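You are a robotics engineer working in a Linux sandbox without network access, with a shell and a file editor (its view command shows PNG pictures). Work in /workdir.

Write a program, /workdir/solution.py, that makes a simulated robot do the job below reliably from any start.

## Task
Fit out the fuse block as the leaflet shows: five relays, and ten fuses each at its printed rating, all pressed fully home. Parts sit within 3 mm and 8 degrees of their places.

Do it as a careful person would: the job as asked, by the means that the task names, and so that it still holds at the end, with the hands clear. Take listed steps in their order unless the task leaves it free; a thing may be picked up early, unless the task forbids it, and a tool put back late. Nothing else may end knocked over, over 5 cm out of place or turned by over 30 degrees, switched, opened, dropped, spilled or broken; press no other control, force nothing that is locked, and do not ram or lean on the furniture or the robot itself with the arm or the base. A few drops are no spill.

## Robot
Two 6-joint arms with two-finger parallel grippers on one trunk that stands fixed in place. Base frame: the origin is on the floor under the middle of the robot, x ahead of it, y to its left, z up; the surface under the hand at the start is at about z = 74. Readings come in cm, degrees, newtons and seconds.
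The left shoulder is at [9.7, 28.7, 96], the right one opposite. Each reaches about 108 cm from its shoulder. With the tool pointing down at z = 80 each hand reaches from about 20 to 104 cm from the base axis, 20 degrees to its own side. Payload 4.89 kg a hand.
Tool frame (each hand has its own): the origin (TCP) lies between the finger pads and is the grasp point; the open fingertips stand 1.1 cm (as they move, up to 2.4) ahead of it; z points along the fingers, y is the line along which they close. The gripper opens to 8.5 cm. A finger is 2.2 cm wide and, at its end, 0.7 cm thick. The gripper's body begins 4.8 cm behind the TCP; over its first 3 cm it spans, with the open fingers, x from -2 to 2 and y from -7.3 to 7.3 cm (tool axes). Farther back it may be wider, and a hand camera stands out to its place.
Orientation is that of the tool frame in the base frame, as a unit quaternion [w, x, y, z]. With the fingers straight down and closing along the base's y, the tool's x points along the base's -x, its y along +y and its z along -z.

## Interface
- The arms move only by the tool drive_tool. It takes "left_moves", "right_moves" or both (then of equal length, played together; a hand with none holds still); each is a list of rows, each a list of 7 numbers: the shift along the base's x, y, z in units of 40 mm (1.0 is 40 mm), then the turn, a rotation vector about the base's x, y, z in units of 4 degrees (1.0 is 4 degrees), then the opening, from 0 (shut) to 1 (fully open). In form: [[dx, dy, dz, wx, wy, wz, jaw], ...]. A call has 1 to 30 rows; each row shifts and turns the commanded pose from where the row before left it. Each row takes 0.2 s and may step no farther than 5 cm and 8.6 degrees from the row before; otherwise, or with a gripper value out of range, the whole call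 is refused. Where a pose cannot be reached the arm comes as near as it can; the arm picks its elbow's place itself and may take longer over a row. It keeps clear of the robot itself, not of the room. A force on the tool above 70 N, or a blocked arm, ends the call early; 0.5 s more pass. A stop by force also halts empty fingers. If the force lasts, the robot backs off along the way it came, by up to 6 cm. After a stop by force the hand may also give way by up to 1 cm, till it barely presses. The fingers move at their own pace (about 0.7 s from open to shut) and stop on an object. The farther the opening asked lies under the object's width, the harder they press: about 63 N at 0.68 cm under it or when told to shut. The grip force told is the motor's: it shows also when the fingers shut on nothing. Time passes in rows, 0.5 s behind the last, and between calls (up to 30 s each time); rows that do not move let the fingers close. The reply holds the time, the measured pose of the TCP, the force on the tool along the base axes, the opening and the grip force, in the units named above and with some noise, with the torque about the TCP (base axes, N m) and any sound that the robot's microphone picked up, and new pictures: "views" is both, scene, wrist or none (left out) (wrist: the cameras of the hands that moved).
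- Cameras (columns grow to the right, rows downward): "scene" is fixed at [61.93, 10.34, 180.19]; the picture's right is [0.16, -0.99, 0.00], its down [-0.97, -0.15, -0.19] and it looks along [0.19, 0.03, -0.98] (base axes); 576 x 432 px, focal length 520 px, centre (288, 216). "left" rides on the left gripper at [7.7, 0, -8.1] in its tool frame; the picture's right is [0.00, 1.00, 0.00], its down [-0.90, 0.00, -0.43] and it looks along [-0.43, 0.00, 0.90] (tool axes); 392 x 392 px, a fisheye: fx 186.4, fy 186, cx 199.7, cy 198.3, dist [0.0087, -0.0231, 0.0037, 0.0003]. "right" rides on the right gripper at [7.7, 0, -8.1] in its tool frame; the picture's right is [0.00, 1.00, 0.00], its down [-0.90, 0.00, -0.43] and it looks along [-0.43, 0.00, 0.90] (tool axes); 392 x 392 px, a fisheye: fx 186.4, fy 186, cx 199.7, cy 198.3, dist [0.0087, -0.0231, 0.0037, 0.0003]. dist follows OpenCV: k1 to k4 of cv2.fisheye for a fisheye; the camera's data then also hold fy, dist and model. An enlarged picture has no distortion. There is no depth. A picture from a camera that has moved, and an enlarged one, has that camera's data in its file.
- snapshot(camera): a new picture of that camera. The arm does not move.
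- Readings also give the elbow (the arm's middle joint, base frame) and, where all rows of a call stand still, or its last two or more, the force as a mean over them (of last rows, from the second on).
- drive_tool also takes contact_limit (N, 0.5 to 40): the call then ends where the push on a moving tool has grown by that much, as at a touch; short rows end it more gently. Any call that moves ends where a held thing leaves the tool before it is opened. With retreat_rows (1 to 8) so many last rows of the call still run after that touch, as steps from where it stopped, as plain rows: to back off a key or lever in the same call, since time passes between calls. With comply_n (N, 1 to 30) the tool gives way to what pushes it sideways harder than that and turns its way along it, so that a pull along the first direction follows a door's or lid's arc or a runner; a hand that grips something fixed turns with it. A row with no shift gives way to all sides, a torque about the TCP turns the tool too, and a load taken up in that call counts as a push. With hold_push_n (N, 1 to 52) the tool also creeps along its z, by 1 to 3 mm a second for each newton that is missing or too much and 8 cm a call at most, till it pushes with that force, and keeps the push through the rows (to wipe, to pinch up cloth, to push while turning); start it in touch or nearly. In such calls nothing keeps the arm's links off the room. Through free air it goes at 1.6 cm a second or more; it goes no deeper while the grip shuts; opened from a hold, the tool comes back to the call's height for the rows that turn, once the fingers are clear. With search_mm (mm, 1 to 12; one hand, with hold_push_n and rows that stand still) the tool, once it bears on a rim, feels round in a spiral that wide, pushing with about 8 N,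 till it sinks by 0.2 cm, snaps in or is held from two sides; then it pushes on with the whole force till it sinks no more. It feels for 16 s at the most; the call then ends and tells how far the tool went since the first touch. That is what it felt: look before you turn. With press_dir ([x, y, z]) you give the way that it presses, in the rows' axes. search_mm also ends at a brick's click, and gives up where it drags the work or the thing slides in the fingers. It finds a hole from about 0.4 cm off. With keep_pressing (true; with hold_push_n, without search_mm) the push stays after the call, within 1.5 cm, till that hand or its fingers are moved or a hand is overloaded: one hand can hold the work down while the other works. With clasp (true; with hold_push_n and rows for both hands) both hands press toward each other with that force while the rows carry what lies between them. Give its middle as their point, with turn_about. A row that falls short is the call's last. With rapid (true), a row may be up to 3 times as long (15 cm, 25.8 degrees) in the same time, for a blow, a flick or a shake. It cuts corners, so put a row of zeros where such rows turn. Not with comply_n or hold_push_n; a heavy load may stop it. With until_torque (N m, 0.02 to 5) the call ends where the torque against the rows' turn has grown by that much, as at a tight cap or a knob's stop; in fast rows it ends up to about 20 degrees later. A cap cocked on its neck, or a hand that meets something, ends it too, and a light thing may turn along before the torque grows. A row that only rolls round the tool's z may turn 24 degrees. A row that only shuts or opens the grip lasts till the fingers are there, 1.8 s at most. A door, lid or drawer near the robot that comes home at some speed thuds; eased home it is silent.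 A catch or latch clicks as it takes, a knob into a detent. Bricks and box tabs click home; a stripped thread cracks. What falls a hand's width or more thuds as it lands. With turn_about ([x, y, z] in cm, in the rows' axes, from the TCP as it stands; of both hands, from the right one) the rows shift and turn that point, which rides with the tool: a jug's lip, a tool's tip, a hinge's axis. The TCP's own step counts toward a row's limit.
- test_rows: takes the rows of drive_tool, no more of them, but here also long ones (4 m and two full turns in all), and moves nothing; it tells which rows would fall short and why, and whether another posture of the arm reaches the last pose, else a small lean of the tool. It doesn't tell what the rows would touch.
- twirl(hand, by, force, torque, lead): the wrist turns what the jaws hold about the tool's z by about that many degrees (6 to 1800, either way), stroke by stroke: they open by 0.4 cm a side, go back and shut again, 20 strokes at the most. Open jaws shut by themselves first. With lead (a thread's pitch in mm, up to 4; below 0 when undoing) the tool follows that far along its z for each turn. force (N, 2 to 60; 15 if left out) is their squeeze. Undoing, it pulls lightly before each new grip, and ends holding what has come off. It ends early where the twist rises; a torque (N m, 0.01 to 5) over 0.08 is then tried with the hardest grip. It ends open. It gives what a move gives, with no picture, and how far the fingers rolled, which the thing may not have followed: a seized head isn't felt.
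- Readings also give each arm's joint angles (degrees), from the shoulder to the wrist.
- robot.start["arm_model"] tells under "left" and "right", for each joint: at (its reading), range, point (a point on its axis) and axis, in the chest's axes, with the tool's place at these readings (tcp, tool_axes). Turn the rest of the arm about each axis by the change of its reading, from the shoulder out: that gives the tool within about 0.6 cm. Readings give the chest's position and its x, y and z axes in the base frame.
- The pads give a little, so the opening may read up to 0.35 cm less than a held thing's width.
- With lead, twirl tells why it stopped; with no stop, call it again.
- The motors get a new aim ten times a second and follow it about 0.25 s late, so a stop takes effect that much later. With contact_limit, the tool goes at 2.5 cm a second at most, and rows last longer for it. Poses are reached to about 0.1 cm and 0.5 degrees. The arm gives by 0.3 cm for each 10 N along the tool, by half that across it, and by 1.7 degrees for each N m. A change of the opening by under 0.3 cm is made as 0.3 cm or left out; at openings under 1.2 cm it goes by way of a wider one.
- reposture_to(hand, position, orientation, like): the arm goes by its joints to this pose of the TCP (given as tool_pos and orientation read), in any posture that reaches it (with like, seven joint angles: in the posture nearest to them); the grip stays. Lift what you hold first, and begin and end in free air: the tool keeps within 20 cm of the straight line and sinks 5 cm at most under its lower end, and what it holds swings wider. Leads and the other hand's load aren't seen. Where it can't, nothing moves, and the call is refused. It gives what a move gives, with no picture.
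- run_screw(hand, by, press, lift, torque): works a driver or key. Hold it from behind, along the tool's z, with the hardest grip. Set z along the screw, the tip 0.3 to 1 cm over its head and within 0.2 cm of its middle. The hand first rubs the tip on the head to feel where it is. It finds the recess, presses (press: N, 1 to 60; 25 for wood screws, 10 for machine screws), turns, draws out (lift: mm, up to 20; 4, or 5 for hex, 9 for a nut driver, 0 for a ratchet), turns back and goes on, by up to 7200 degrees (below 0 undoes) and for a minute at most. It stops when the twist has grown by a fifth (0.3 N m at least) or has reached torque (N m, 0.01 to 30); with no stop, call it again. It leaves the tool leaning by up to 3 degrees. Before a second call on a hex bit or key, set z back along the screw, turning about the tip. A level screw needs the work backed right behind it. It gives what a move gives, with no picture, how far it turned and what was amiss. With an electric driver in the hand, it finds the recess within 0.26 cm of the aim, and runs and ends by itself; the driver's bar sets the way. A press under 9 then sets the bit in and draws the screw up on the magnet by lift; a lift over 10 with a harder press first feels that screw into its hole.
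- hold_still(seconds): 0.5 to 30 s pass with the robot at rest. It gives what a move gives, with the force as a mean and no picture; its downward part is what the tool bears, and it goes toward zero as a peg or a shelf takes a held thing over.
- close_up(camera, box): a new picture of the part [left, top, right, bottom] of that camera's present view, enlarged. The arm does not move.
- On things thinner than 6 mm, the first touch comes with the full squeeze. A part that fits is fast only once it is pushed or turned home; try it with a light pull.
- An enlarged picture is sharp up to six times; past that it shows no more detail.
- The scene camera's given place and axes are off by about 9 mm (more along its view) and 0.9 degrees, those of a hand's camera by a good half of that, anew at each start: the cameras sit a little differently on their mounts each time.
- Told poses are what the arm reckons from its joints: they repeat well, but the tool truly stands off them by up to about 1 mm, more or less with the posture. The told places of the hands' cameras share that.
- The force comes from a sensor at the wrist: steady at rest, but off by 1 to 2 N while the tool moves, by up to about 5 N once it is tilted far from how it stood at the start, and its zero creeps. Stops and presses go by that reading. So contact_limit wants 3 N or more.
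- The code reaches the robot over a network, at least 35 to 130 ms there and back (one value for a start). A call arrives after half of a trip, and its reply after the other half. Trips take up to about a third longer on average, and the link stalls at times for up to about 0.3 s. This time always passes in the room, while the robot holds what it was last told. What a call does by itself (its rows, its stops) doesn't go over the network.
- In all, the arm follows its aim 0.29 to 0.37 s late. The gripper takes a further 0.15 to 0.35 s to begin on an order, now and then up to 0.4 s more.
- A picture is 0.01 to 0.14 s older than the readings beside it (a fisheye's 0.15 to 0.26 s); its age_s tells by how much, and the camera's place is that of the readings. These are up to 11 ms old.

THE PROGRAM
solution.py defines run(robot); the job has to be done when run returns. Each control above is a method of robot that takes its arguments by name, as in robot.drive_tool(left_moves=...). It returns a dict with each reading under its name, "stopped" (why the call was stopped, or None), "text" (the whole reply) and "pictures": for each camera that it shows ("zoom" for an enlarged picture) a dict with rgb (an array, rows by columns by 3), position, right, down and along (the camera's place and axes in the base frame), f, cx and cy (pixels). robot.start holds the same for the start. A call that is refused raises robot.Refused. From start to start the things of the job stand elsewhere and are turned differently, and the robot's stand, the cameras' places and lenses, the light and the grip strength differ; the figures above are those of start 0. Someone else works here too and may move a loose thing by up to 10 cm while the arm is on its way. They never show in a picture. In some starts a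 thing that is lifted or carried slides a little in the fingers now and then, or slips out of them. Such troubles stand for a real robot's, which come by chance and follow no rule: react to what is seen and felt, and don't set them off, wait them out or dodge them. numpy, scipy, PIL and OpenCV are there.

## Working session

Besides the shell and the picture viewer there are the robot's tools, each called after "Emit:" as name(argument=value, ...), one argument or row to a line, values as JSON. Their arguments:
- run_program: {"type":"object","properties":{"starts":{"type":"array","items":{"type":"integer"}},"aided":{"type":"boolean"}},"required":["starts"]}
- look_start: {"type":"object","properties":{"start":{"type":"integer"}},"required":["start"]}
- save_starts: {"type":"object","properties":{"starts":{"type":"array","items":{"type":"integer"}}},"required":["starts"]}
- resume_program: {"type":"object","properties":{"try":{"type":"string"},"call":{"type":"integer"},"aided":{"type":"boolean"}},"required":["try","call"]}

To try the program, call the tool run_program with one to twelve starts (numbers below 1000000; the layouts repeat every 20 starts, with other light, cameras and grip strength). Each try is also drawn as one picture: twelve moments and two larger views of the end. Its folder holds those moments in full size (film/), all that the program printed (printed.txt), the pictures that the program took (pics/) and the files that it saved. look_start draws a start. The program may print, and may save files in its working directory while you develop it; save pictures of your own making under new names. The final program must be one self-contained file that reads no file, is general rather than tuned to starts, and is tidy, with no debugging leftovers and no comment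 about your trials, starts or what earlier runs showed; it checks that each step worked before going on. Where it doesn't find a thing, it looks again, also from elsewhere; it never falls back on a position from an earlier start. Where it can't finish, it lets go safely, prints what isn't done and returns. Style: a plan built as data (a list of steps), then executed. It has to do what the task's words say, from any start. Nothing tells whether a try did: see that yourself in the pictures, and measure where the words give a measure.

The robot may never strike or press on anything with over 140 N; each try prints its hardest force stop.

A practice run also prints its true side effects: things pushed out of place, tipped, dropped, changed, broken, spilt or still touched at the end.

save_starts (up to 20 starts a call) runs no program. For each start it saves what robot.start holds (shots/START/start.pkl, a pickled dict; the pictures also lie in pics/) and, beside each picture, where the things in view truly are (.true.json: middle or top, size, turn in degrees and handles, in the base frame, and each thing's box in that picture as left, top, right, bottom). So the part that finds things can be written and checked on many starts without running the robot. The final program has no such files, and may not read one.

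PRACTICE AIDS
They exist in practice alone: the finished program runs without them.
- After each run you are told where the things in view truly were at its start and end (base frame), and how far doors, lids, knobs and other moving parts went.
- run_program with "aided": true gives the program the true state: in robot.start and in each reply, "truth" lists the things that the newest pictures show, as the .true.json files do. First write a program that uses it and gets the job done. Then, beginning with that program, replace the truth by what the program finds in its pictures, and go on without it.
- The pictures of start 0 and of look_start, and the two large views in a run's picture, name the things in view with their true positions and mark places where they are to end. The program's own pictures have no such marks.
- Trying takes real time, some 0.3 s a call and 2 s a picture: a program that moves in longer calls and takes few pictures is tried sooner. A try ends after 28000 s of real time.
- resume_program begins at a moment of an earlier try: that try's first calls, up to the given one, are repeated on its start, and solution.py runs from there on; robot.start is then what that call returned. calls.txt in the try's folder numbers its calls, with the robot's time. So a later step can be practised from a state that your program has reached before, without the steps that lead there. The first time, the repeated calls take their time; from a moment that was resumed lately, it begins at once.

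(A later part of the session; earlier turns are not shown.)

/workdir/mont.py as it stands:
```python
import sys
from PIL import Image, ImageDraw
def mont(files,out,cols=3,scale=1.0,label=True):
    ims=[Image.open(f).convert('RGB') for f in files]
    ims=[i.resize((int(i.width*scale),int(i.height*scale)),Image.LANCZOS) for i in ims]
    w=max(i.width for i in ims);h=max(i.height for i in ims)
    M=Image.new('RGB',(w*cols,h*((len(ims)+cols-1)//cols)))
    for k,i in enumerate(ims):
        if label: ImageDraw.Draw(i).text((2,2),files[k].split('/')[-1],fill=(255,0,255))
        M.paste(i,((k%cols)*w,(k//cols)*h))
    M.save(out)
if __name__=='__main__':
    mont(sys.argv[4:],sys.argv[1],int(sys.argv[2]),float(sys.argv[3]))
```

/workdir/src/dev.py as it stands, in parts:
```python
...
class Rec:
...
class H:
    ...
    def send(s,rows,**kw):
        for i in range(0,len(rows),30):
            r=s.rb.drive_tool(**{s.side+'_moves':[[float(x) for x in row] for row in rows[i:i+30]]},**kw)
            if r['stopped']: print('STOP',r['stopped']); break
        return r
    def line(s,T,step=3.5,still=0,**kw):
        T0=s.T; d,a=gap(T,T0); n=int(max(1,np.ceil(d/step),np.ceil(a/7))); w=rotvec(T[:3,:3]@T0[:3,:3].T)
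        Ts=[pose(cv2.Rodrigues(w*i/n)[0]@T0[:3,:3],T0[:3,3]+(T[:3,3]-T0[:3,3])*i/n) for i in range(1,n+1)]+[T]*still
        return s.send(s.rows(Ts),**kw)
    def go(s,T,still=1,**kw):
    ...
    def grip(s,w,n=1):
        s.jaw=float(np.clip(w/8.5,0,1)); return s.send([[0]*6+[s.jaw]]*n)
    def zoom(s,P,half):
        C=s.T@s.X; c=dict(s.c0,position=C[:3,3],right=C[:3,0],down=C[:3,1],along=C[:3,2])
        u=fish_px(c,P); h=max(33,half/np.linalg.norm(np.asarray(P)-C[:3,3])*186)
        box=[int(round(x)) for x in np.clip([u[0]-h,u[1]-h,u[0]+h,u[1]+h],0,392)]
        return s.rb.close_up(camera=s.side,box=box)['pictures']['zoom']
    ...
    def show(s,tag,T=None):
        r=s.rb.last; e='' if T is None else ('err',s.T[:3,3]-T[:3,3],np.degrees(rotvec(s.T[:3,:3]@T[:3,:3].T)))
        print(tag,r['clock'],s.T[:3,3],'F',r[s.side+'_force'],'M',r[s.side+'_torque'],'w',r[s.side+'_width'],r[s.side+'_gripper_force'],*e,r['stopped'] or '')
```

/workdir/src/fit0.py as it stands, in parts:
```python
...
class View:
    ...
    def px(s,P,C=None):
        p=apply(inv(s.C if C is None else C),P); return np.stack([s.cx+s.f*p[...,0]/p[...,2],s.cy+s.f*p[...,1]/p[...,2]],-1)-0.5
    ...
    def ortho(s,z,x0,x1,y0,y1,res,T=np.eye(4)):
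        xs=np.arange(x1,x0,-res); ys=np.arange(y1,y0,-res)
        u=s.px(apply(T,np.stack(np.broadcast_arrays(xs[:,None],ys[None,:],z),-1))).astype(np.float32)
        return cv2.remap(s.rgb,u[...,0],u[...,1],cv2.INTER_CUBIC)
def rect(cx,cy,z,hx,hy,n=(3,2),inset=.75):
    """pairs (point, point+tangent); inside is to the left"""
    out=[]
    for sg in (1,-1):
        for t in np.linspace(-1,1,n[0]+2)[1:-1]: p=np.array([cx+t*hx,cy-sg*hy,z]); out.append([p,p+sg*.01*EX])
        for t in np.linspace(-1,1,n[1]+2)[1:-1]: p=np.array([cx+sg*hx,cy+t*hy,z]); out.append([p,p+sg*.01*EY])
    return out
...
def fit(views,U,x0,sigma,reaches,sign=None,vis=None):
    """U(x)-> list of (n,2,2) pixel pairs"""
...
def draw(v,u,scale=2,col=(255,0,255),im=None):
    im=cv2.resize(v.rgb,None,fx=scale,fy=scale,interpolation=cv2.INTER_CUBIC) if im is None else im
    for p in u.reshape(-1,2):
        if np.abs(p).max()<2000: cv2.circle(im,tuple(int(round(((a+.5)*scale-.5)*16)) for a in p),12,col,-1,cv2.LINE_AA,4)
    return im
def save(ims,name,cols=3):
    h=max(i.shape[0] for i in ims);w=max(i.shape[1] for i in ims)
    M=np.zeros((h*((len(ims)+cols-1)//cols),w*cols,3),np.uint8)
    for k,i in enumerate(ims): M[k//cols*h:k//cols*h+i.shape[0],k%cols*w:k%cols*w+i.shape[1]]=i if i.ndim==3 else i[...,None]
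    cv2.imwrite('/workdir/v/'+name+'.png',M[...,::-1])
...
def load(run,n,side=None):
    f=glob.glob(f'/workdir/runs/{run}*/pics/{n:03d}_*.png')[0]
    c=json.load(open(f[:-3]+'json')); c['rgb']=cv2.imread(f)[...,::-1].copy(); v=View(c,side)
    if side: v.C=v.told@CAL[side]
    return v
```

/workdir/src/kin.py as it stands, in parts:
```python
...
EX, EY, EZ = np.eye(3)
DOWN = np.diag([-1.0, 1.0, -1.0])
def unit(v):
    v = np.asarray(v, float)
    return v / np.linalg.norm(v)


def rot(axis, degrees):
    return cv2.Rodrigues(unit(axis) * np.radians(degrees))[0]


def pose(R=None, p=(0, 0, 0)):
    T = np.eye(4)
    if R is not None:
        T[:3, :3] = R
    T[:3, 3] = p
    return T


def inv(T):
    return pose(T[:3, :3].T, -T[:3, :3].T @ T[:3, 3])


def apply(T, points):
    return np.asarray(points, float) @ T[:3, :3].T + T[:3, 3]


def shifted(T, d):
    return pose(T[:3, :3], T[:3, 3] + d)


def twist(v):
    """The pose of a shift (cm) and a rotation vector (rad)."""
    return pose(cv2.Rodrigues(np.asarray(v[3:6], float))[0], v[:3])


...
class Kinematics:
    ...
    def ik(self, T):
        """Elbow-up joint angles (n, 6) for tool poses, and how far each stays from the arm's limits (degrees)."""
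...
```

View /workdir/v/a.png

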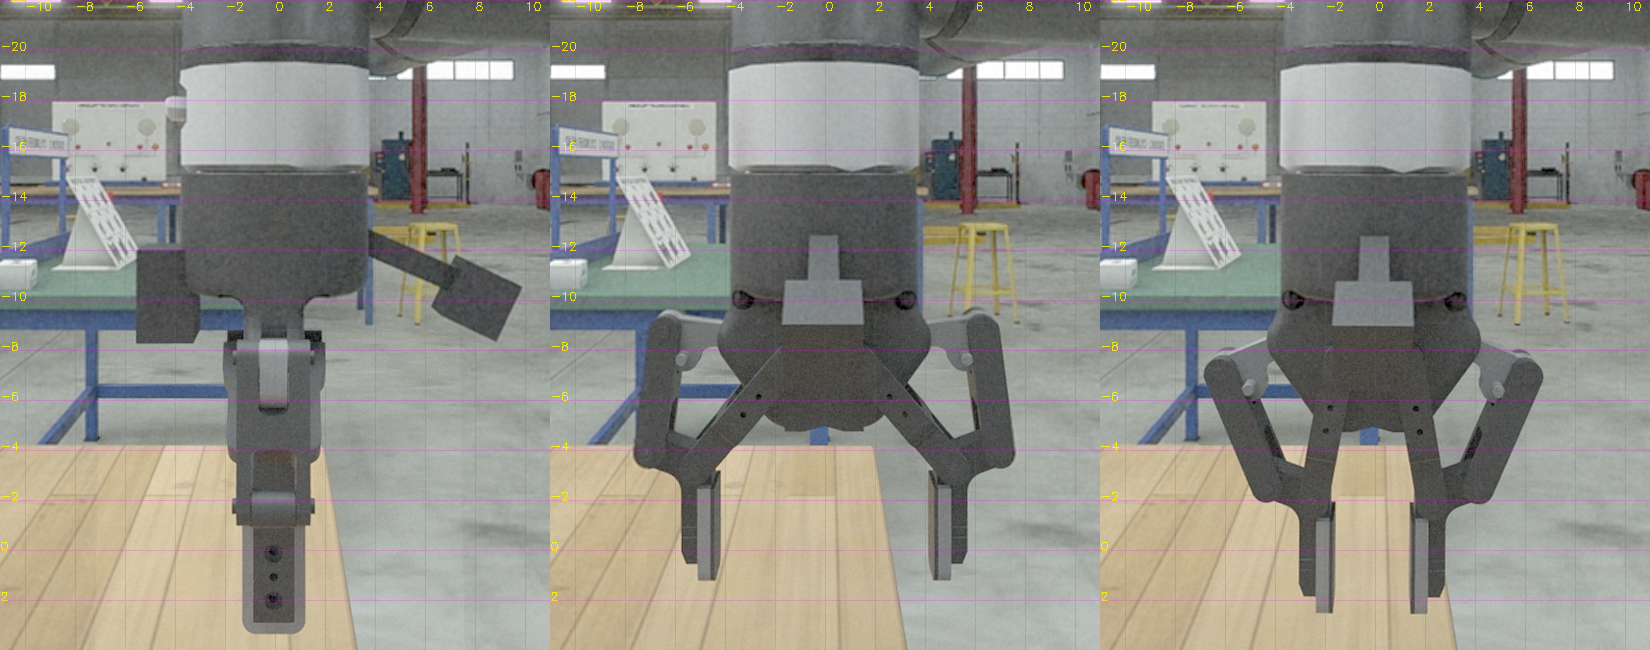

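```bash
cd /workdir
cat >> src/fit0.py <<'EOF'
from scipy.spatial import ConvexHull
import itertools
def boxv(c,h,b=0):
    S=np.array(list(itertools.product((1,-1),repeat=3)),float)
    if b==0: return S*h+c
    return np.concatenate([S*(np.array(h)-b*(1-e)) for e in np.eye(3)])+c
def bladev(c,hw,ht,L,ch,along=0):
    o=np.array([[s*a,t*ht,z] for s in (1,-1) for t in (1,-1) for a,z in ((hw,0),(hw,-L+ch*1.3),(hw-ch,-L))])
    return (o if along==0 else o[:,[1,0,2]])+c
def cylv(r,z0,z1,n=24):
    a=np.arange(n)*2*np.pi/n
    return np.array([[r*np.cos(t),r*np.sin(t),z] for z in (z0,z1) for t in a])
def topo(V,step=.2):
    h=ConvexHull(V); E=[]
    for f,(s,nb) in enumerate(zip(h.simplices,h.neighbors)):
        for k in range(3):
            if nb[k]>f and h.equations[f,:3]@h.equations[nb[k],:3]<.9999:
                a,b=np.delete(s,k); L=np.linalg.norm(V[a]-V[b])
                if L<.15: continue
                n=int(max(1,L//step))
                for t in (np.arange(n)+.5)/n: E.append([a,b,t,*h.equations[f,:3],*h.equations[nb[k],:3]])
    return np.array(E),np.unique(h.equations.round(5),axis=0)
def hidden(P,O,planes,shrink=.012):
    a=P@planes[:,:3].T+planes[:,3]+shrink; b=planes[:,:3]@O+planes[:,3]+shrink
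    t=a/(a-b+1e-12); lo=np.where(a>b,t,-1).max(1); hi=np.where(a<=b,t,2).min(1)
    return np.maximum(lo,0)<np.minimum(hi,1)
def measure(views,shape,g0,T0,sg=.05,reaches=(14,10,8,6,4,3,2,2,2),name='a',free=.03,sp=[.3,.3,.3,.1,.1,.1]):
    tp=[topo(V) for V in shape(g0)]; ng=len(g0)
    def pts(g):
        out=[]
        for V,(E,_) in zip(shape(g),tp):
            a,b=V[E[:,0].astype(int)],V[E[:,1].astype(int)]; p=a+(b-a)*E[:,2:3]; out.append(np.stack([p,p+(b-a)*.01],1))
        return np.concatenate(out)
    N=np.concatenate([E[:,3:] for E,_ in tp])
    def rel(x,i): return twist(x[ng+6+3*i:ng+9+3*i].tolist()+[0,0,0])@inv(T0@twist(x[ng:ng+6]))@views[i].C
    def U(x): P=pts(x[:ng]); return [v.px(P,rel(x,i)) for i,v in enumerate(views)]
    def vis(x):
        P=pts(x[:ng])[:,0]; out=[]; pl=[topo(V)[1] for V in shape(x[:ng])]
        for i in range(len(views)):
            O=rel(x,i)[:3,3]; d=O-P; a,b=(d*N[:,:3]).sum(1),(d*N[:,3:]).sum(1)
            ok=(np.maximum(a,b)>0)&(((N[:,:3]*N[:,3:]).sum(1)<.9)|(a*b<0))
            for p in pl: ok&=~hidden(P,O,p)
            out.append(ok)
        return out
    x0=np.r_[g0,np.zeros(6+3*len(views))]
    x,sd,e,ok=fit(views,U,x0,np.r_[np.ones(ng)*sg,sp,[free]*(3*len(views))],reaches,vis=vis)
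    T=T0@twist(x[ng:ng+6]); print('g',x[:ng],'\nsd',sd[:ng],'\nT',T[:3,3],T[:3,2],'med',np.median(np.abs(e[ok])),x[ng+6:])
    return x[:ng],T,[draw(v,u[m,0],1.2) for v,u,m in zip(views,U(x),vis(x))]
EOF
cat > t.py <<'EOF'
import sys; sys.path.insert(0,'src')
from fit0 import *
def fuse(g):
    hw,ht,hb,cw,ct,H,bx,bw,L,ch=g
    return [boxv([0,0,hb/2],[hw,ht,hb/2]),boxv([0,0,(hb+H)/2],[cw,ct,(H-hb)/2])]+[bladev([s*bx,0,0],bw,.04,L,ch) for s in (1,-1)]
V=[load('004',n,'left') for n in (2,5,7,10)]
z=np.array([-np.cos(np.radians(79)),np.sin(np.radians(79)),.03]); z=unit(z); x=unit(np.cross(EZ,z)); R=np.c_[x,np.cross(z,x),z]
g,T,I=measure(V,fuse,[1.38,.39,1.95,1.46,.45,2.2,.81,.4,1.25,.12],pose(R,np.array([77.4,37.7,74.4])-.47*z))
def relay(g):
    h,H,b,s,f,k,bw,L,ch=g
    return [boxv([0,0,H/2],[h,h,H/2],b),bladev([0,s,0],bw,.04,L,ch),bladev([0,-s,0],bw,.04,L,ch),bladev([-f,0,0],bw,.04,L,ch),bladev([k,0,0],bw,.04,L,ch,1)]
V=[load('004',n,'right') for n in (27,29,32)]
z=np.array([np.cos(np.radians(35)),np.sin(np.radians(35)),0]); x=unit(np.cross(EZ,z))*-1; R=np.c_[x,np.cross(z,x),z]
g,T,I2=measure(V,relay,[1.4,2.6,.12,.84,.7,.84,.315,1.1,.12],pose(R,np.array([73.7,-1.4,75.4])-.75*z))
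def fl(g):
    r,H,rr,hr=g
    return [cylv(r,hr,H),cylv(rr,0,hr)]
V=[load('004',n,'right') for n in (34,37,39)]
z=np.array([-np.cos(np.radians(-35+70)),-np.sin(np.radians(35)),-.015]); z=unit(z);x=unit(np.cross(EZ,z)); R=np.c_[x,np.cross(z,x),z]
g,T,I3=measure(V,fl,[1.47,3.2,1.52,.25],pose(R,np.array([96.3,-11.6,75.5])-1.05*z),sp=[.3,.3,.3,.1,.1,.001])
save(I+I2+I3[:1]+I3[1:],'a',4)
EOF
python3 t.py
```

```text
g [1.334 0.391 1.908 1.468 0.426 2.115 0.815 0.409 1.336 0.122] 
sd [0.003 0.003 0.004 0.004 0.003 0.005 0.002 0.001 0.004 0.004] 
T [77.391 37.25  74.293] [-0.192  0.981  0.022] med 0.24750406561918226 [-0.016 -0.005 -0.004 -0.022 -0.009  0.016  0.044 -0.014 -0.017 -0.007  0.029  0.005]
g [1.405 2.612 0.15  0.843 0.702 0.816 0.322 1.11  0.128] 
sd [0.004 0.007 0.001 0.004 0.003 0.003 0.002 0.005 0.004] 
T [73.078 -1.788 75.353] [ 0.824  0.567 -0.001] med 0.204138873889967 [-0.027 -0.015  0.005  0.006  0.024 -0.     0.021 -0.009 -0.005]
g [1.503 3.17  1.503 0.3  ] 
sd [0.004 0.01  0.005 0.004] 
T [ 97.162 -10.937  75.513] [-0.817 -0.575 -0.041] med 0.26530970076413496 [ 0.01   0.003 -0.018 -0.008  0.008  0.018 -0.002 -0.011  0.   ]
```

View /workdir/v/a.png

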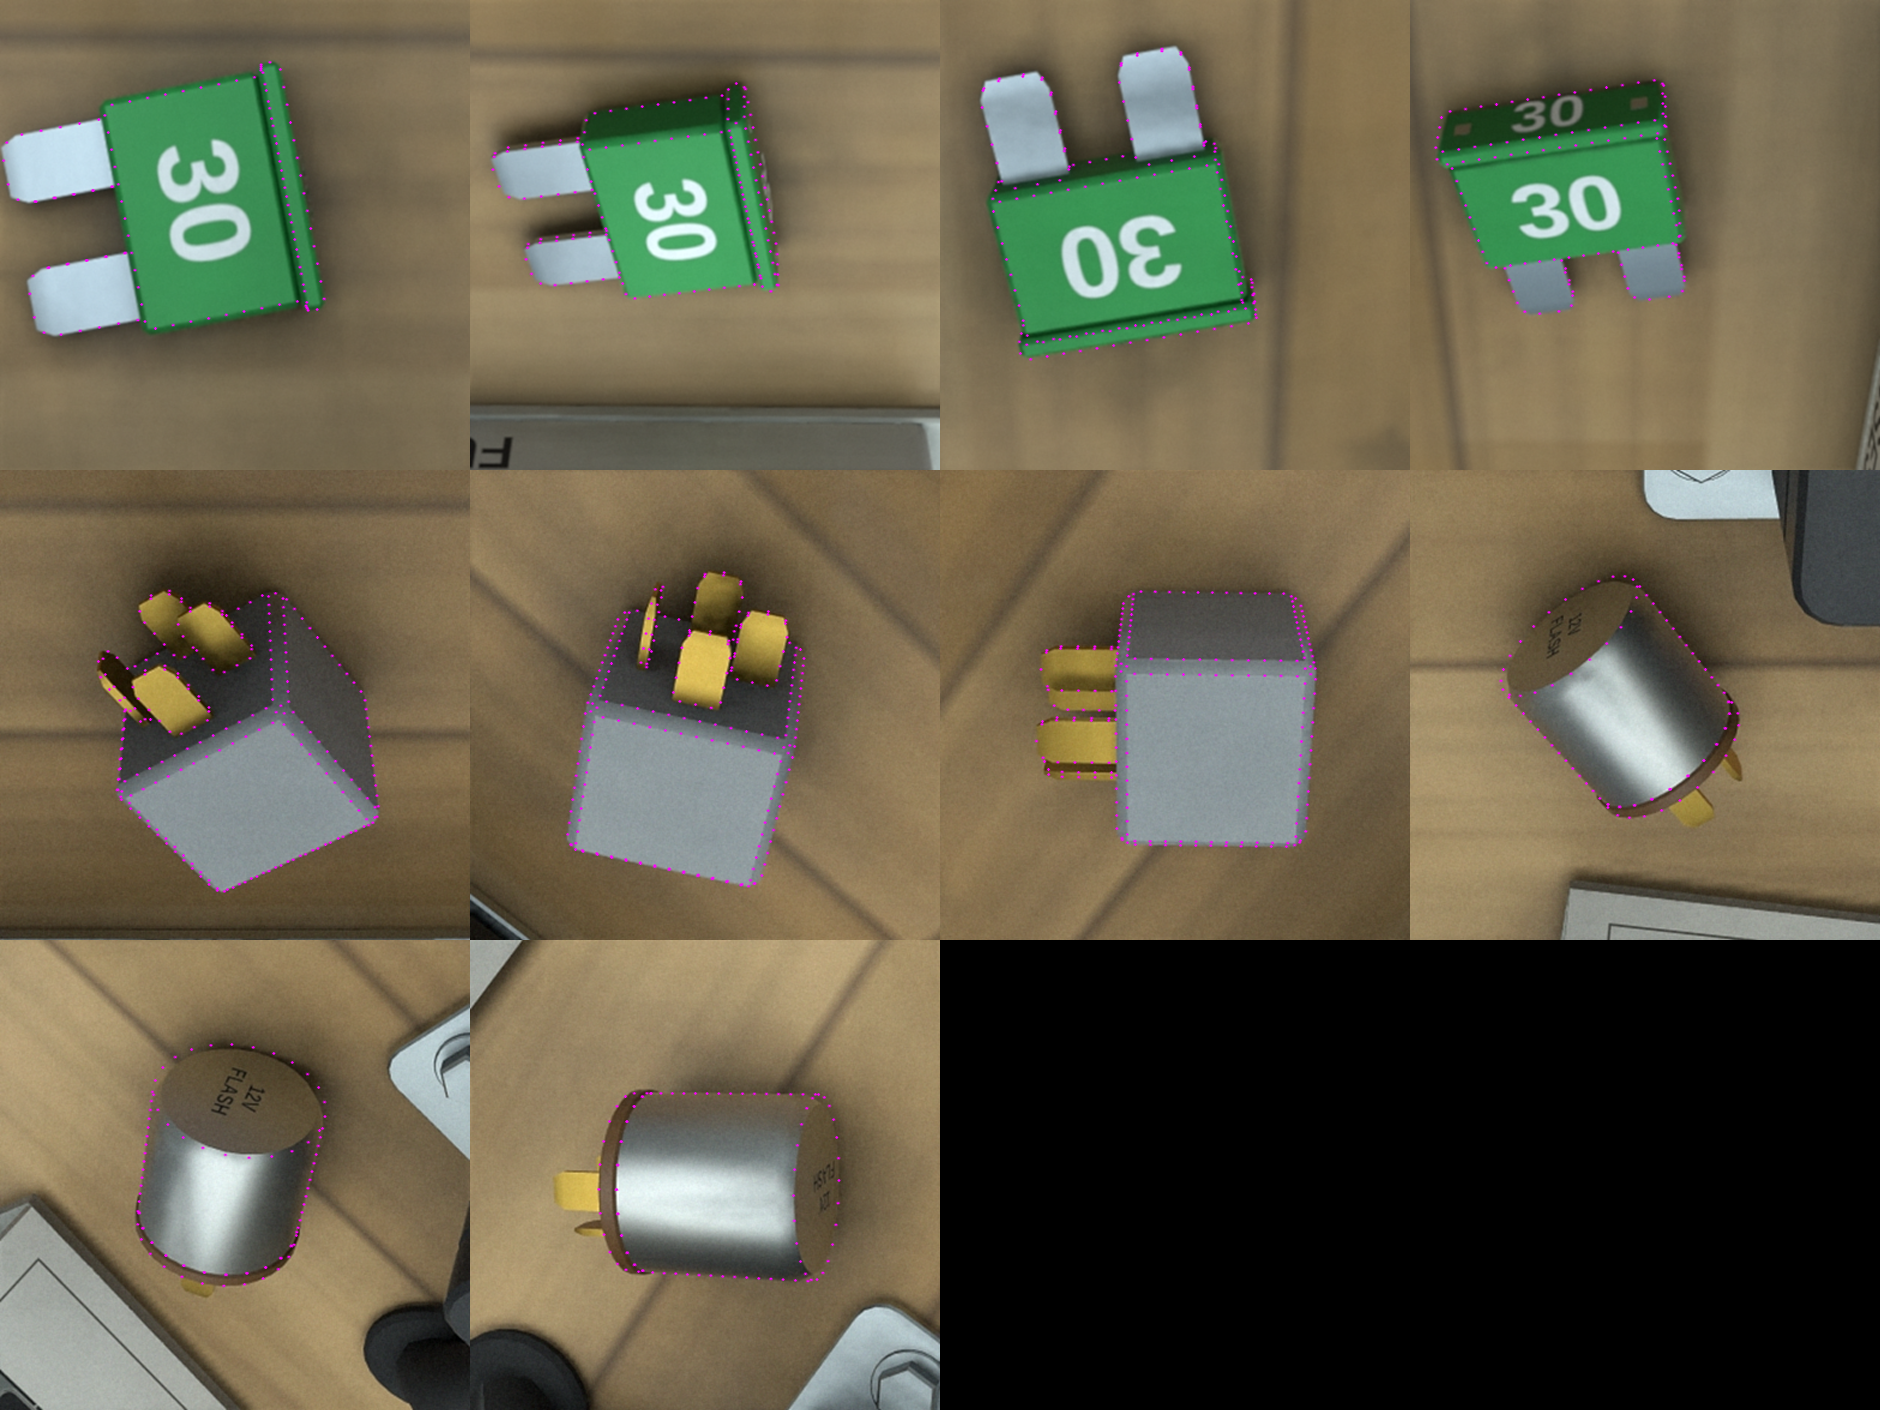

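```bash
cd /workdir
cat > t.py <<'EOF'
import sys; sys.path.insert(0,'src')
from fit0 import *
V=[load('004',n,'left') for n in (12,13,16,19)]
def holder(g):
    cx,cy,z,a,b,px,hx,hy=g; out=[]
    for r in (1,-1):
        for k in range(6): out+=rect(cx+r*px,cy+(2.5-k)*2.6,z,a,b,(6,1))
    out+=rect(cx,cy,z,hx,hy,(8,12))
    return np.array(out)
x,sd,e,ok=fit(V,lambda x:[v.px(holder(x)) for v in V],[86.5,34.2,75.8,1.25,.14,2.5,4.5,8.3],[.2]*8,[6,5,4,3,2,2,2])
print(x,np.median(np.abs(e[ok])))
I=[draw(v,v.px(holder(x)[:,0]),1.1) for v in V[:2]]
O=[V[0].ortho(74.3,78,95,21,47,.04)]
V=[load('004',n,'right') for n in (42,43,45)]
def tray(g):
    cx,cy,z,a,b,px,hx,hy=g; out=[]
    for r in (1,-1):
        for k in range(3): out+=rect(cx+r*px,cy+(1-k)*5,z,a,b,(4,4))
    out+=rect(cx,cy,z,hx,hy,(8,12))
    return np.array(out)
x,sd,e,ok=fit(V,lambda x:[v.px(tray(x)) for v in V],[86.5,-24.2,75.8,1.05,1.05,2.5,4.6,7.4],[.2]*8,[10,8,6,5,4,3,2,2,2])
print(x,np.median(np.abs(e[ok])))
I+=[draw(v,v.px(tray(x)[:,0]),1.1) for v in V[:2]]
def grid(v,z,x0,x1,y0,y1,res):
    m=v.ortho(z,x0,x1,y0,y1,res); g=m.copy()
    for X in range(x0,x1+1,2): cv2.putText(m,str(X),(2,int((x1-X)/res)),0,.35,(255,0,255)); cv2.line(g,(0,int((x1-X)/res)),(2000,int((x1-X)/res)),(255,0,255))
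    for Y in range(y0,y1+1,2): cv2.putText(m,str(Y),(int((y1-Y)/res),12),0,.35,(255,0,255)); cv2.line(g,(int((y1-Y)/res),0),(int((y1-Y)/res),2000),(255,0,255))
    return cv2.addWeighted(m,.8,g,.2,0)
save(I,'a',4)
A=cv2.imread('v/a.png')[...,::-1]
B=np.concatenate([grid(load('004',12,'left'),74.25,78,100,23,45,.05),grid(load('004',49,'right'),74.25,78,100,-15,25,.05),grid(load('004',42,'right'),74.25,78,100,-35,-13,.05)],1)
save([A,B],'a',1)
# leaflet corners by triangulation
def ray(v,u): d=v.C[:3,:3]@[(u[0]+.5-v.cx)/v.f,(u[1]+.5-v.cy)/v.f,1]; return v.C[:3,3],unit(d)
def tri(rs):
    A=sum(np.eye(3)-np.outer(d,d) for o,d in rs); b=sum((np.eye(3)-np.outer(d,d))@o for o,d in rs); return np.linalg.solve(A,b)
a,b=load('004',23,'left'),load('004',49,'right')
k=1/.95
for ua,ub in (((115,166),(122,112)),((295,93),(311,117)),((160,297),(107,265))):
    print(tri([ray(a,np.array(ua)*k),ray(b,np.array(ub)*k)]))
save([cv2.resize(v.rgb,None,fx=2,fy=2,interpolation=cv2.INTER_CUBIC) for v in (a,b)],'b',2)
EOF
python3 t.py
```

```text
[86.374 34.152 75.651  1.311  0.147  2.483  4.62   8.286] 0.34589957207648325
[ 86.426 -24.153  75.713   1.131   1.052   2.52    4.805   7.452] 0.36806062681282015
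[ 95.941 -10.549  77.043]
[85.366 15.015 92.96 ]
[114.864 -15.129  98.525]
```

View /workdir/v/a.png

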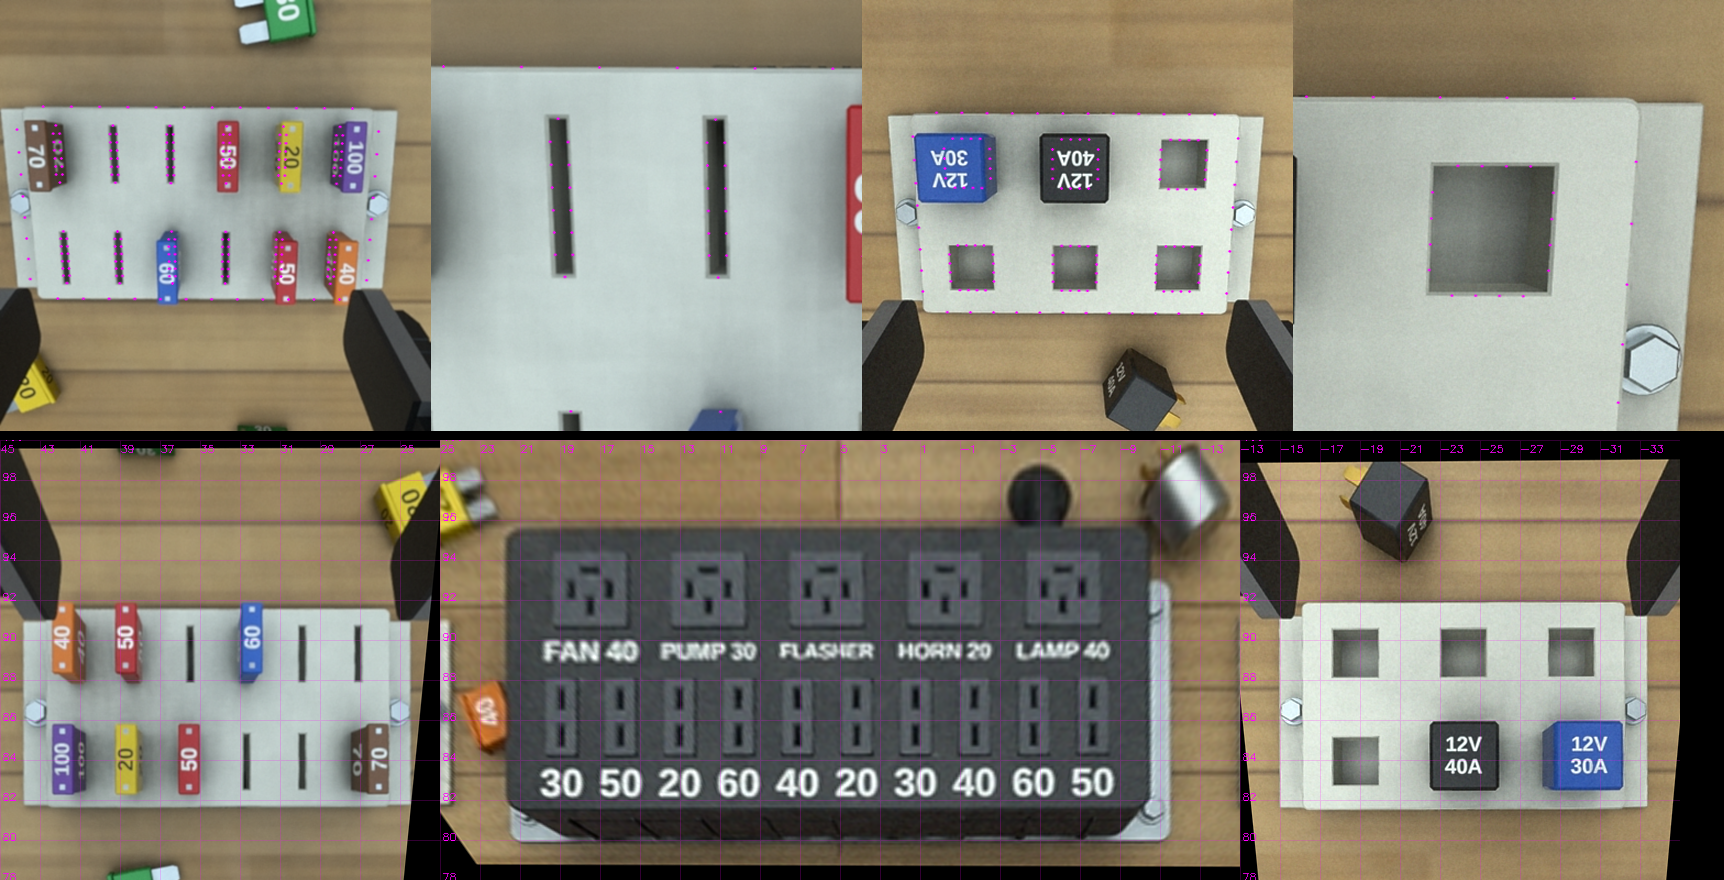

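View /workdir/v/b.png

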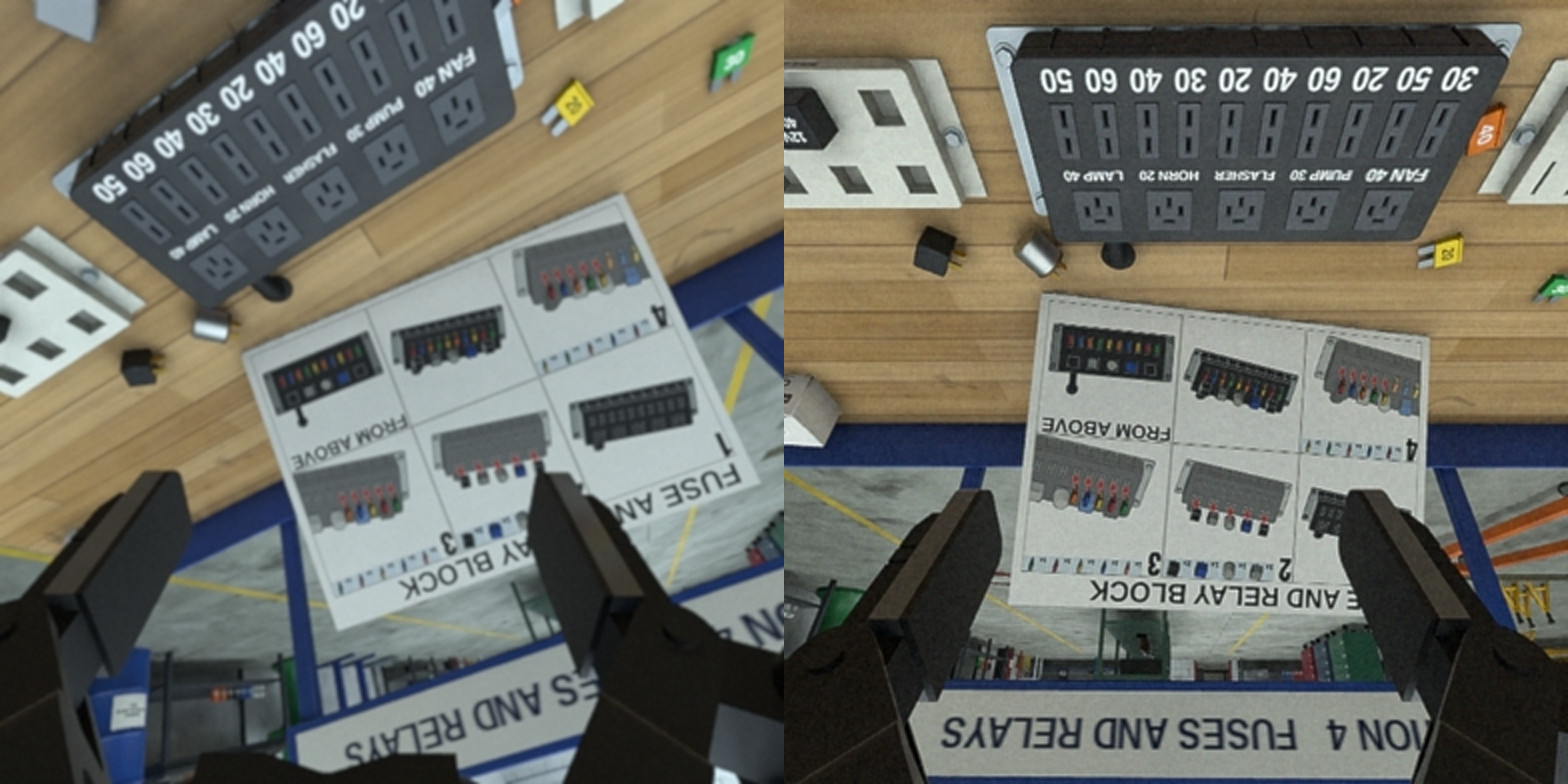

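```bash
cd /workdir; cat > t.py <<'EOF'
import sys; sys.path.insert(0,'src')
from fit0 import *
def ray(v,u): d=v.C[:3,:3]@[(u[0]-v.cx)/v.f,(u[1]-v.cy)/v.f,1]; return v.C[:3,3],unit(d)
def tri(rs):
    A=sum(np.eye(3)-np.outer(d,d) for o,d in rs); b=sum((np.eye(3)-np.outer(d,d))@o for o,d in rs); return np.linalg.solve(A,b)
a,b=load('004',23,'left'),load('004',49,'right')
P=[tri([ray(a,np.array(ua)/2),ray(b,np.array(ub)/2)]) for ua,ub in (((243,353),(258,293)),((623,194),(646,337)),((337,630),(225,604)))]
print(P,np.linalg.norm(P[1]-P[0]),np.linalg.norm(P[2]-P[0]),np.degrees(np.arcsin(unit(P[2]-P[0])[2])))
for u in ((300,437),(300,466),(300,690),(300,778)): o,d=ray(b,np.array(u)/2); print(o,d,o+d*(74-o[2])/d[2], o+d*(125-o[0])/d[0])
EOF
python3 t.py
cat > solution.py <<'EOF'
import sys; sys.path.insert(0,'/workdir/src')
from dev import *
def tip(w): return 1.1+np.sqrt(5.715**2-(w/2-.5)**2)-4.3
def run(robot):
  rb=Rec(robot); L=H(rb,'left'); R=H(rb,'right')
  def at(Rm,p,w): return pose(Rm,np.array(p)-tip(w)*Rm[:,2])
  def steps(h,d,n,tag):
      for i in range(n):
          h.send([list(np.array(d)/4)+[0,0,0,h.jaw],[0]*6+[h.jaw],[0]*6+[h.jaw]]); h.show(tag)
          if 'sound' in rb.last['text'] or 'heard' in rb.last['text']: print([l for l in rb.last['text'].split('\n') if 'sound' in l or 'heard' in l])
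  try:
    # red fuse from holder into slot 2
    L.grip(2.0); L.show('open')
    T=at(DOWN,[83.9,35.45,77.9-.9],.9); L.go(shifted(T,[0,0,4])); L.zoom(T[:3,3]-[0,0,2.5],3); L.line(T); L.show('at',T)
    L.grip(0); L.show('shut'); L.zoom(T[:3,3]-[0,0,2.5],3)
    L.line(shifted(T,[0,0,.6])); L.show('lift'); L.line(shifted(T,[0,0,8])); L.show('lift'); L.zoom(L.T[:3,3]-[0,0,3],3)
    T=at(DOWN,[84.16,5+3.5*2.6,78.33+2.16-.9],.9); L.go(shifted(T,[0,0,5])); L.line(shifted(T,[0,0,1.7])); L.show('over',T); L.zoom(L.T[:3,3]-[0,0,3],3)
    steps(L,[0,0,-.2],16,'push'); L.zoom(L.T[:3,3]-[0,0,3],3)
    steps(L,[0,0,.3],3,'back'); L.grip(1.6); L.show('open'); L.line(shifted(L.T,[0,0,6])); L.zoom([84.2,14,79],3)
    # lying green fuse: slanted pick
    z=unit([-0.192,0.981,0]); a=38
    tz=-z*np.cos(np.radians(a))-EZ*np.sin(np.radians(a)); ty=unit(np.cross(EZ,z)); tx=np.cross(ty,tz)
    if tx[2]<0: tx,ty=-tx,-ty
    Rm=np.c_[tx,ty,tz]; corner=np.array([77.39,37.25,74.05])+1.35*z
    T=at(Rm,corner+1.1*tx,2.8); L.go(pose(DOWN,[77,38,92])); L.grip(4); L.go(shifted(T,[0,0,5])); L.zoom([77.4,37.7,74.4],3)
    L.line(shifted(T,[0,0,.8])); L.line(shifted(T,[0,0,-.5]),step=.15,contact_limit=3); L.show('touch',T); print(rb.last['text'][-300:])
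    L.line(shifted(L.T,[0,0,.2])); L.show('up',T); L.grip(0); L.show('shut',T); L.zoom([77.4,37.7,74.4],3)
    G=inv(L.T)@pose(np.c_[ty,np.cross(z,ty),z],[77.39,37.25,74.41])
    L.line(shifted(L.T,[0,0,8])); L.zoom(apply(L.T@G,[0,0,.5]),3); L.go(shifted(L.T,[0,0,6]))
    for s in (0,180):
        T=pose(rot(EZ,s),[88.9,27.65,75.7])@inv(G)
        if T[1,2]>0: break
    print(T,L.K.ik(T))
    L.go(shifted(T,[0,0,14])); L.line(shifted(T,[0,0,6])); L.zoom([88,31,76],7)
    L.line(shifted(T,[0,0,2.5])); L.zoom(apply(L.T@G,[0,0,0]),3)
  finally: rb.save()
EOF
```

```text
[array([101.678, -13.041,  74.164]), array([107.34 ,  27.97 ,  75.132]), array([114.795, -14.768, 100.67 ])] 41.41124055508095 29.62417356503021 63.474154577535735
[ 69.712   0.251 108.438] [ 0.858 -0.194 -0.476] [131.815 -13.771  74.   ] [125.    -12.233  77.779]
[ 69.712   0.251 108.438] [ 0.886 -0.192 -0.421] [142.137 -15.448  74.   ] [125.    -11.734  82.149]
[ 69.712   0.251 108.438] [ 0.986 -0.163 -0.025] [1403.671 -220.382   74.   ] [125.     -8.894 107.011]
[ 69.712   0.251 108.438] [ 0.984 -0.149  0.097] [-280.683   53.238   74.   ] [125.     -8.11  113.872]
```

Emit:
run_program(
  starts=[0],
)

```text
start 0: the program ran to its end; ended at 63 s after 52 calls; force stops 0; side effects: fp fuse6 is still touched; picture: runs/005_start0/film.png
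truly, at the start (base frame, cm): green fuse middle [101.3, 37.6, 74.4], turned -3.0 degrees; red fuse middle [84.0, 35.5, 76.2], turned -90.0 degrees; yellow fuse middle [96.8, 24.1, 74.4], turned -67.0 degrees; blue fuse middle [72.3, 29.4, 74.4], turned -61.0 degrees; orange fuse middle [89.0, 40.7, 76.2], turned -90.0 degrees; yellow fuse middle [84.0, 38.1, 76.2], turned -90.0 degrees; green fuse middle [77.4, 37.7, 74.4], turned -79.0 degrees; orange fuse middle [86.3, 21.5, 74.7], turned 90.0 degrees; blue fuse middle [89.0, 32.9, 76.2], turned -90.0 degrees; red fuse middle [89.0, 38.1, 76.2], turned -90.0 degrees; black relay middle [96.1, -20.4, 75.4], turned 59.0 degrees; blue relay middle [84.0, -29.2, 76.5], turned -90.0 degrees; round flasher relay middle [96.3, -11.6, 75.5], turned -145.0 degrees; grey relay middle [73.7, -1.4, 75.4], turned -145.0 degrees; black relay middle [84.0, -24.2, 76.5], turned -90.0 degrees; purple fuse middle [84.0, 40.7, 76.2], turned -90.0 degrees
truly, at the end (base frame, cm): green fuse middle [101.3, 37.6, 74.4], turned -3.0 degrees; red fuse middle [84.3, 14.1, 78.8], turned -90.0 degrees; yellow fuse middle [96.8, 24.1, 74.4], turned -67.0 degrees; blue fuse middle [72.3, 29.4, 74.4], turned -61.0 degrees; orange fuse middle [89.0, 40.7, 76.2], turned -90.0 degrees; yellow fuse middle [84.0, 38.1, 76.2], turned -90.0 degrees; green fuse middle [88.9, 27.7, 78.3], turned -90.0 degrees; orange fuse middle [86.3, 21.5, 74.7], turned 90.0 degrees; blue fuse middle [89.0, 32.9, 76.2], turned -90.0 degrees; red fuse middle [89.0, 38.1, 76.2], turned -90.0 degrees; black relay middle [96.1, -20.4, 75.4], turned 59.0 degrees; blue relay middle [84.0, -29.2, 76.5], turned -90.0 degrees; round flasher relay middle [96.3, -11.6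, 75.5], turned -145.0 degrees; grey relay middle [73.7, -1.4, 75.4], turned -145.0 degrees; black relay middle [84.0, -24.2, 76.5], turned -90.0 degrees; brown fuse middle [84.0, 27.7, 76.2], turned -90.0 degrees
84.14 14.07 82.85] F [-0.8, 0.4, 5.2] M [0.0, 0.05, -0.01] w 0.89 63.0 
push 21.4 [84.14 14.07 82.83] F [-1.2, 0.8, 7.6] M [-0.02, 0.14, 0.0] w 0.89 62.5 
push 22.7 [84.15 14.05 82.76] F [-2.3, 0.7, 10.6] M [0.03, 0.12, 0.0] w 0.89 62.8 
push 24.0 [84.15 14.05 82.72] F [-2.8, 1.2, 13.4] M [0.01, 0.19, -0.01] w 0.89 62.6 
push 25.3 [84.15 14.07 82.68] F [-3.8, 1.4, 16.5] M [0.03, 0.19, 0.0] w 0.89 62.4 
push 26.6 [84.15 14.07 82.64] F [-4.3, 1.4, 18.6] M [0.07, 0.26, -0.01] w 0.89 62.9 
push 27.9 [84.17 14.07 82.2 ] F [-2.6, 0.4, 15.2] M [0.12, 0.26, 0.0] w 0.89 62.4 
['heard: snap']
push 29.2 [84.18 14.06 82.19] F [-3.8, 1.2, 19.2] M [0.08, 0.36, -0.01] w 0.89 63.1 
push 30.5 [84.18 14.06 82.19] F [-4.8, 1.4, 23.0] M [0.09, 0.4, 0.0] w 0.89 62.9 
push 31.8 [84.19 14.06 82.18] F [-5.7, 1.7, 26.8] M [0.1, 0.43, -0.01] w 0.89 62.8 
push 33.0 [84.19 14.06 82.18] F [-7.4, 2.3, 30.6] M [0.06, 0.37, -0.01] w 0.89 63.3 
back 34.4 [84.19 14.06 82.18] F [-6.0, 1.6, 24.8] M [0.09, 0.3, 0.0] w 0.89 63.0 
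back 35.7 [84.19 14.06 82.18] F [-4.3, 1.4, 19.8] M [0.06, 0.28, -0.01] w 0.89 62.9 
back 37.0 [84.19 14.06 82.18] F [-3.1, 0.9, 14.3] M [0.05, 0.19, -0.01] w 0.89 62.6 
open 38.7 [84.19 14.07 82.18] F [0.6, 0.1, 0.1] M [-0.01, 0.09, 0.01] w 1.65 0.1 
STOP stopped in row 9 (left hand): the force on the tool changed by as much as was asked; the commanded pose now lies on the row's line, as far along as the tool got
touch 51.3 [76.86 39.8  76.17] F [-0.6, 1.9, -0.3] M [-0.22, -0.02, 0.05] w 4.05 0.1 err [-0.031 -0.    -0.251] [ 0.013 -0.144 -0.076] stopped in row 9 (left hand): the force on the tool changed by as much as was asked; the commanded pose now lies on the row's line, as far along as the tool got
 about the tool's z of: [240.0, -100.0]
chest position: [0.01, 0.01, 96.01]
chest axes: [[1.0, 0.0, 0.0], [0.0, 1.0, 0.0], [0.0, 0.0, 1.0]]
stopped in row 9 (left hand): the force on the tool changed by as much as was asked; the commanded pose now lies on the row's line, as far along as the tool got
up 52.2 [76.86 39.78 76.38] F [-0.7, 1.6, -0.8] M [-0.21, -0.04, 0.06] w 4.05 0.0 err [-0.031 -0.02  -0.041] [ 0.013 -0.144 -0.076] 
shut 53.7 [76.86 39.79 76.4 ] F [-0.4, 1.4, -0.3] M [-0.19, -0.01, 0.01] w 2.92 63.2 err [-0.031 -0.01  -0.021] [-0.036  0.362 -0.143] 
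[[ 0.003 -1.    -0.006 88.868]
 [-0.788 -0.006  0.616 25.66 ]
 [-0.616  0.002 -0.788 78.295]
 [ 0.     0.     0.     1.   ]] (array([[ 11.943,  70.927,  35.159,  96.486, 126.982, 105.473]]), array([33.159]))
```

```bash
cd /workdir; head -14 runs/005_start0/printed.txt | cut -c1-150;  python3 mont.py v/a.png 5 0.9 $(ls runs/005_start0/pics/*zoom.png)
```

```text
open 1.5 [ 67.15  44.88 107.39] F [0.1, -0.1, 0.0] M [0.01, 0.0, 0.0] w 2.05 0.0 
at 5.4 [83.9  35.48 79.66] F [-0.1, -0.3, 4.2] M [0.08, 0.08, 0.04] w 2.05 0.1 err [0.    0.03  0.145] [0.115 0.115 0.   ] 
shut 6.9 [83.9  35.48 79.61] F [0.6, 0.2, 2.2] M [0.04, 0.07, 0.02] w 0.89 62.5 
lift 7.8 [83.91 35.47 80.01] F [0.8, 0.0, -0.6] M [0.01, 0.11, -0.01] w 0.89 63.1 
lift 9.2 [83.9  35.43 87.58] F [0.3, -0.1, 0.0] M [0.02, 0.05, -0.01] w 0.89 62.2 
over 12.2 [84.15 14.06 83.79] F [0.3, 0.2, -0.3] M [-0.01, 0.04, 0.02] w 0.89 62.8 err [-0.01  -0.04   1.685] [ 0.    -0.458  0.115] 
push 13.6 [84.13 14.1  83.59] F [0.2, -0.2, -0.1] M [0.04, 0.01, 0.02] w 0.89 62.9 
push 14.9 [84.13 14.08 83.37] F [0.3, -0.3, 0.0] M [0.05, 0.05, 0.01] w 0.89 62.5 
push 16.2 [84.12 14.08 83.27] F [0.2, 0.1, 2.0] M [-0.01, 0.0, 0.0] w 0.89 63.3 
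push 17.5 [84.13 14.06 83.19] F [0.1, 0.4, 4.1] M [-0.03, 0.07, 0.01] w 0.89 62.2 
push 18.8 [84.16 14.07 83.1 ] F [-0.9, 0.6, 6.6] M [-0.02, 0.05, 0.01] w 0.89 63.1 
push 20.1 [84.14 14.07 82.85] F [-0.8, 0.4, 5.2] M [0.0, 0.05, -0.01] w 0.89 63.0 
push 21.4 [84.14 14.07 82.83] F [-1.2, 0.8, 7.6] M [-0.02, 0.14, 0.0] w 0.89 62.5 
push 22.7 [84.15 14.05 82.76] F [-2.3, 0.7, 10.6] M [0.03, 0.12, 0.0] w 0.89 62.8 
```

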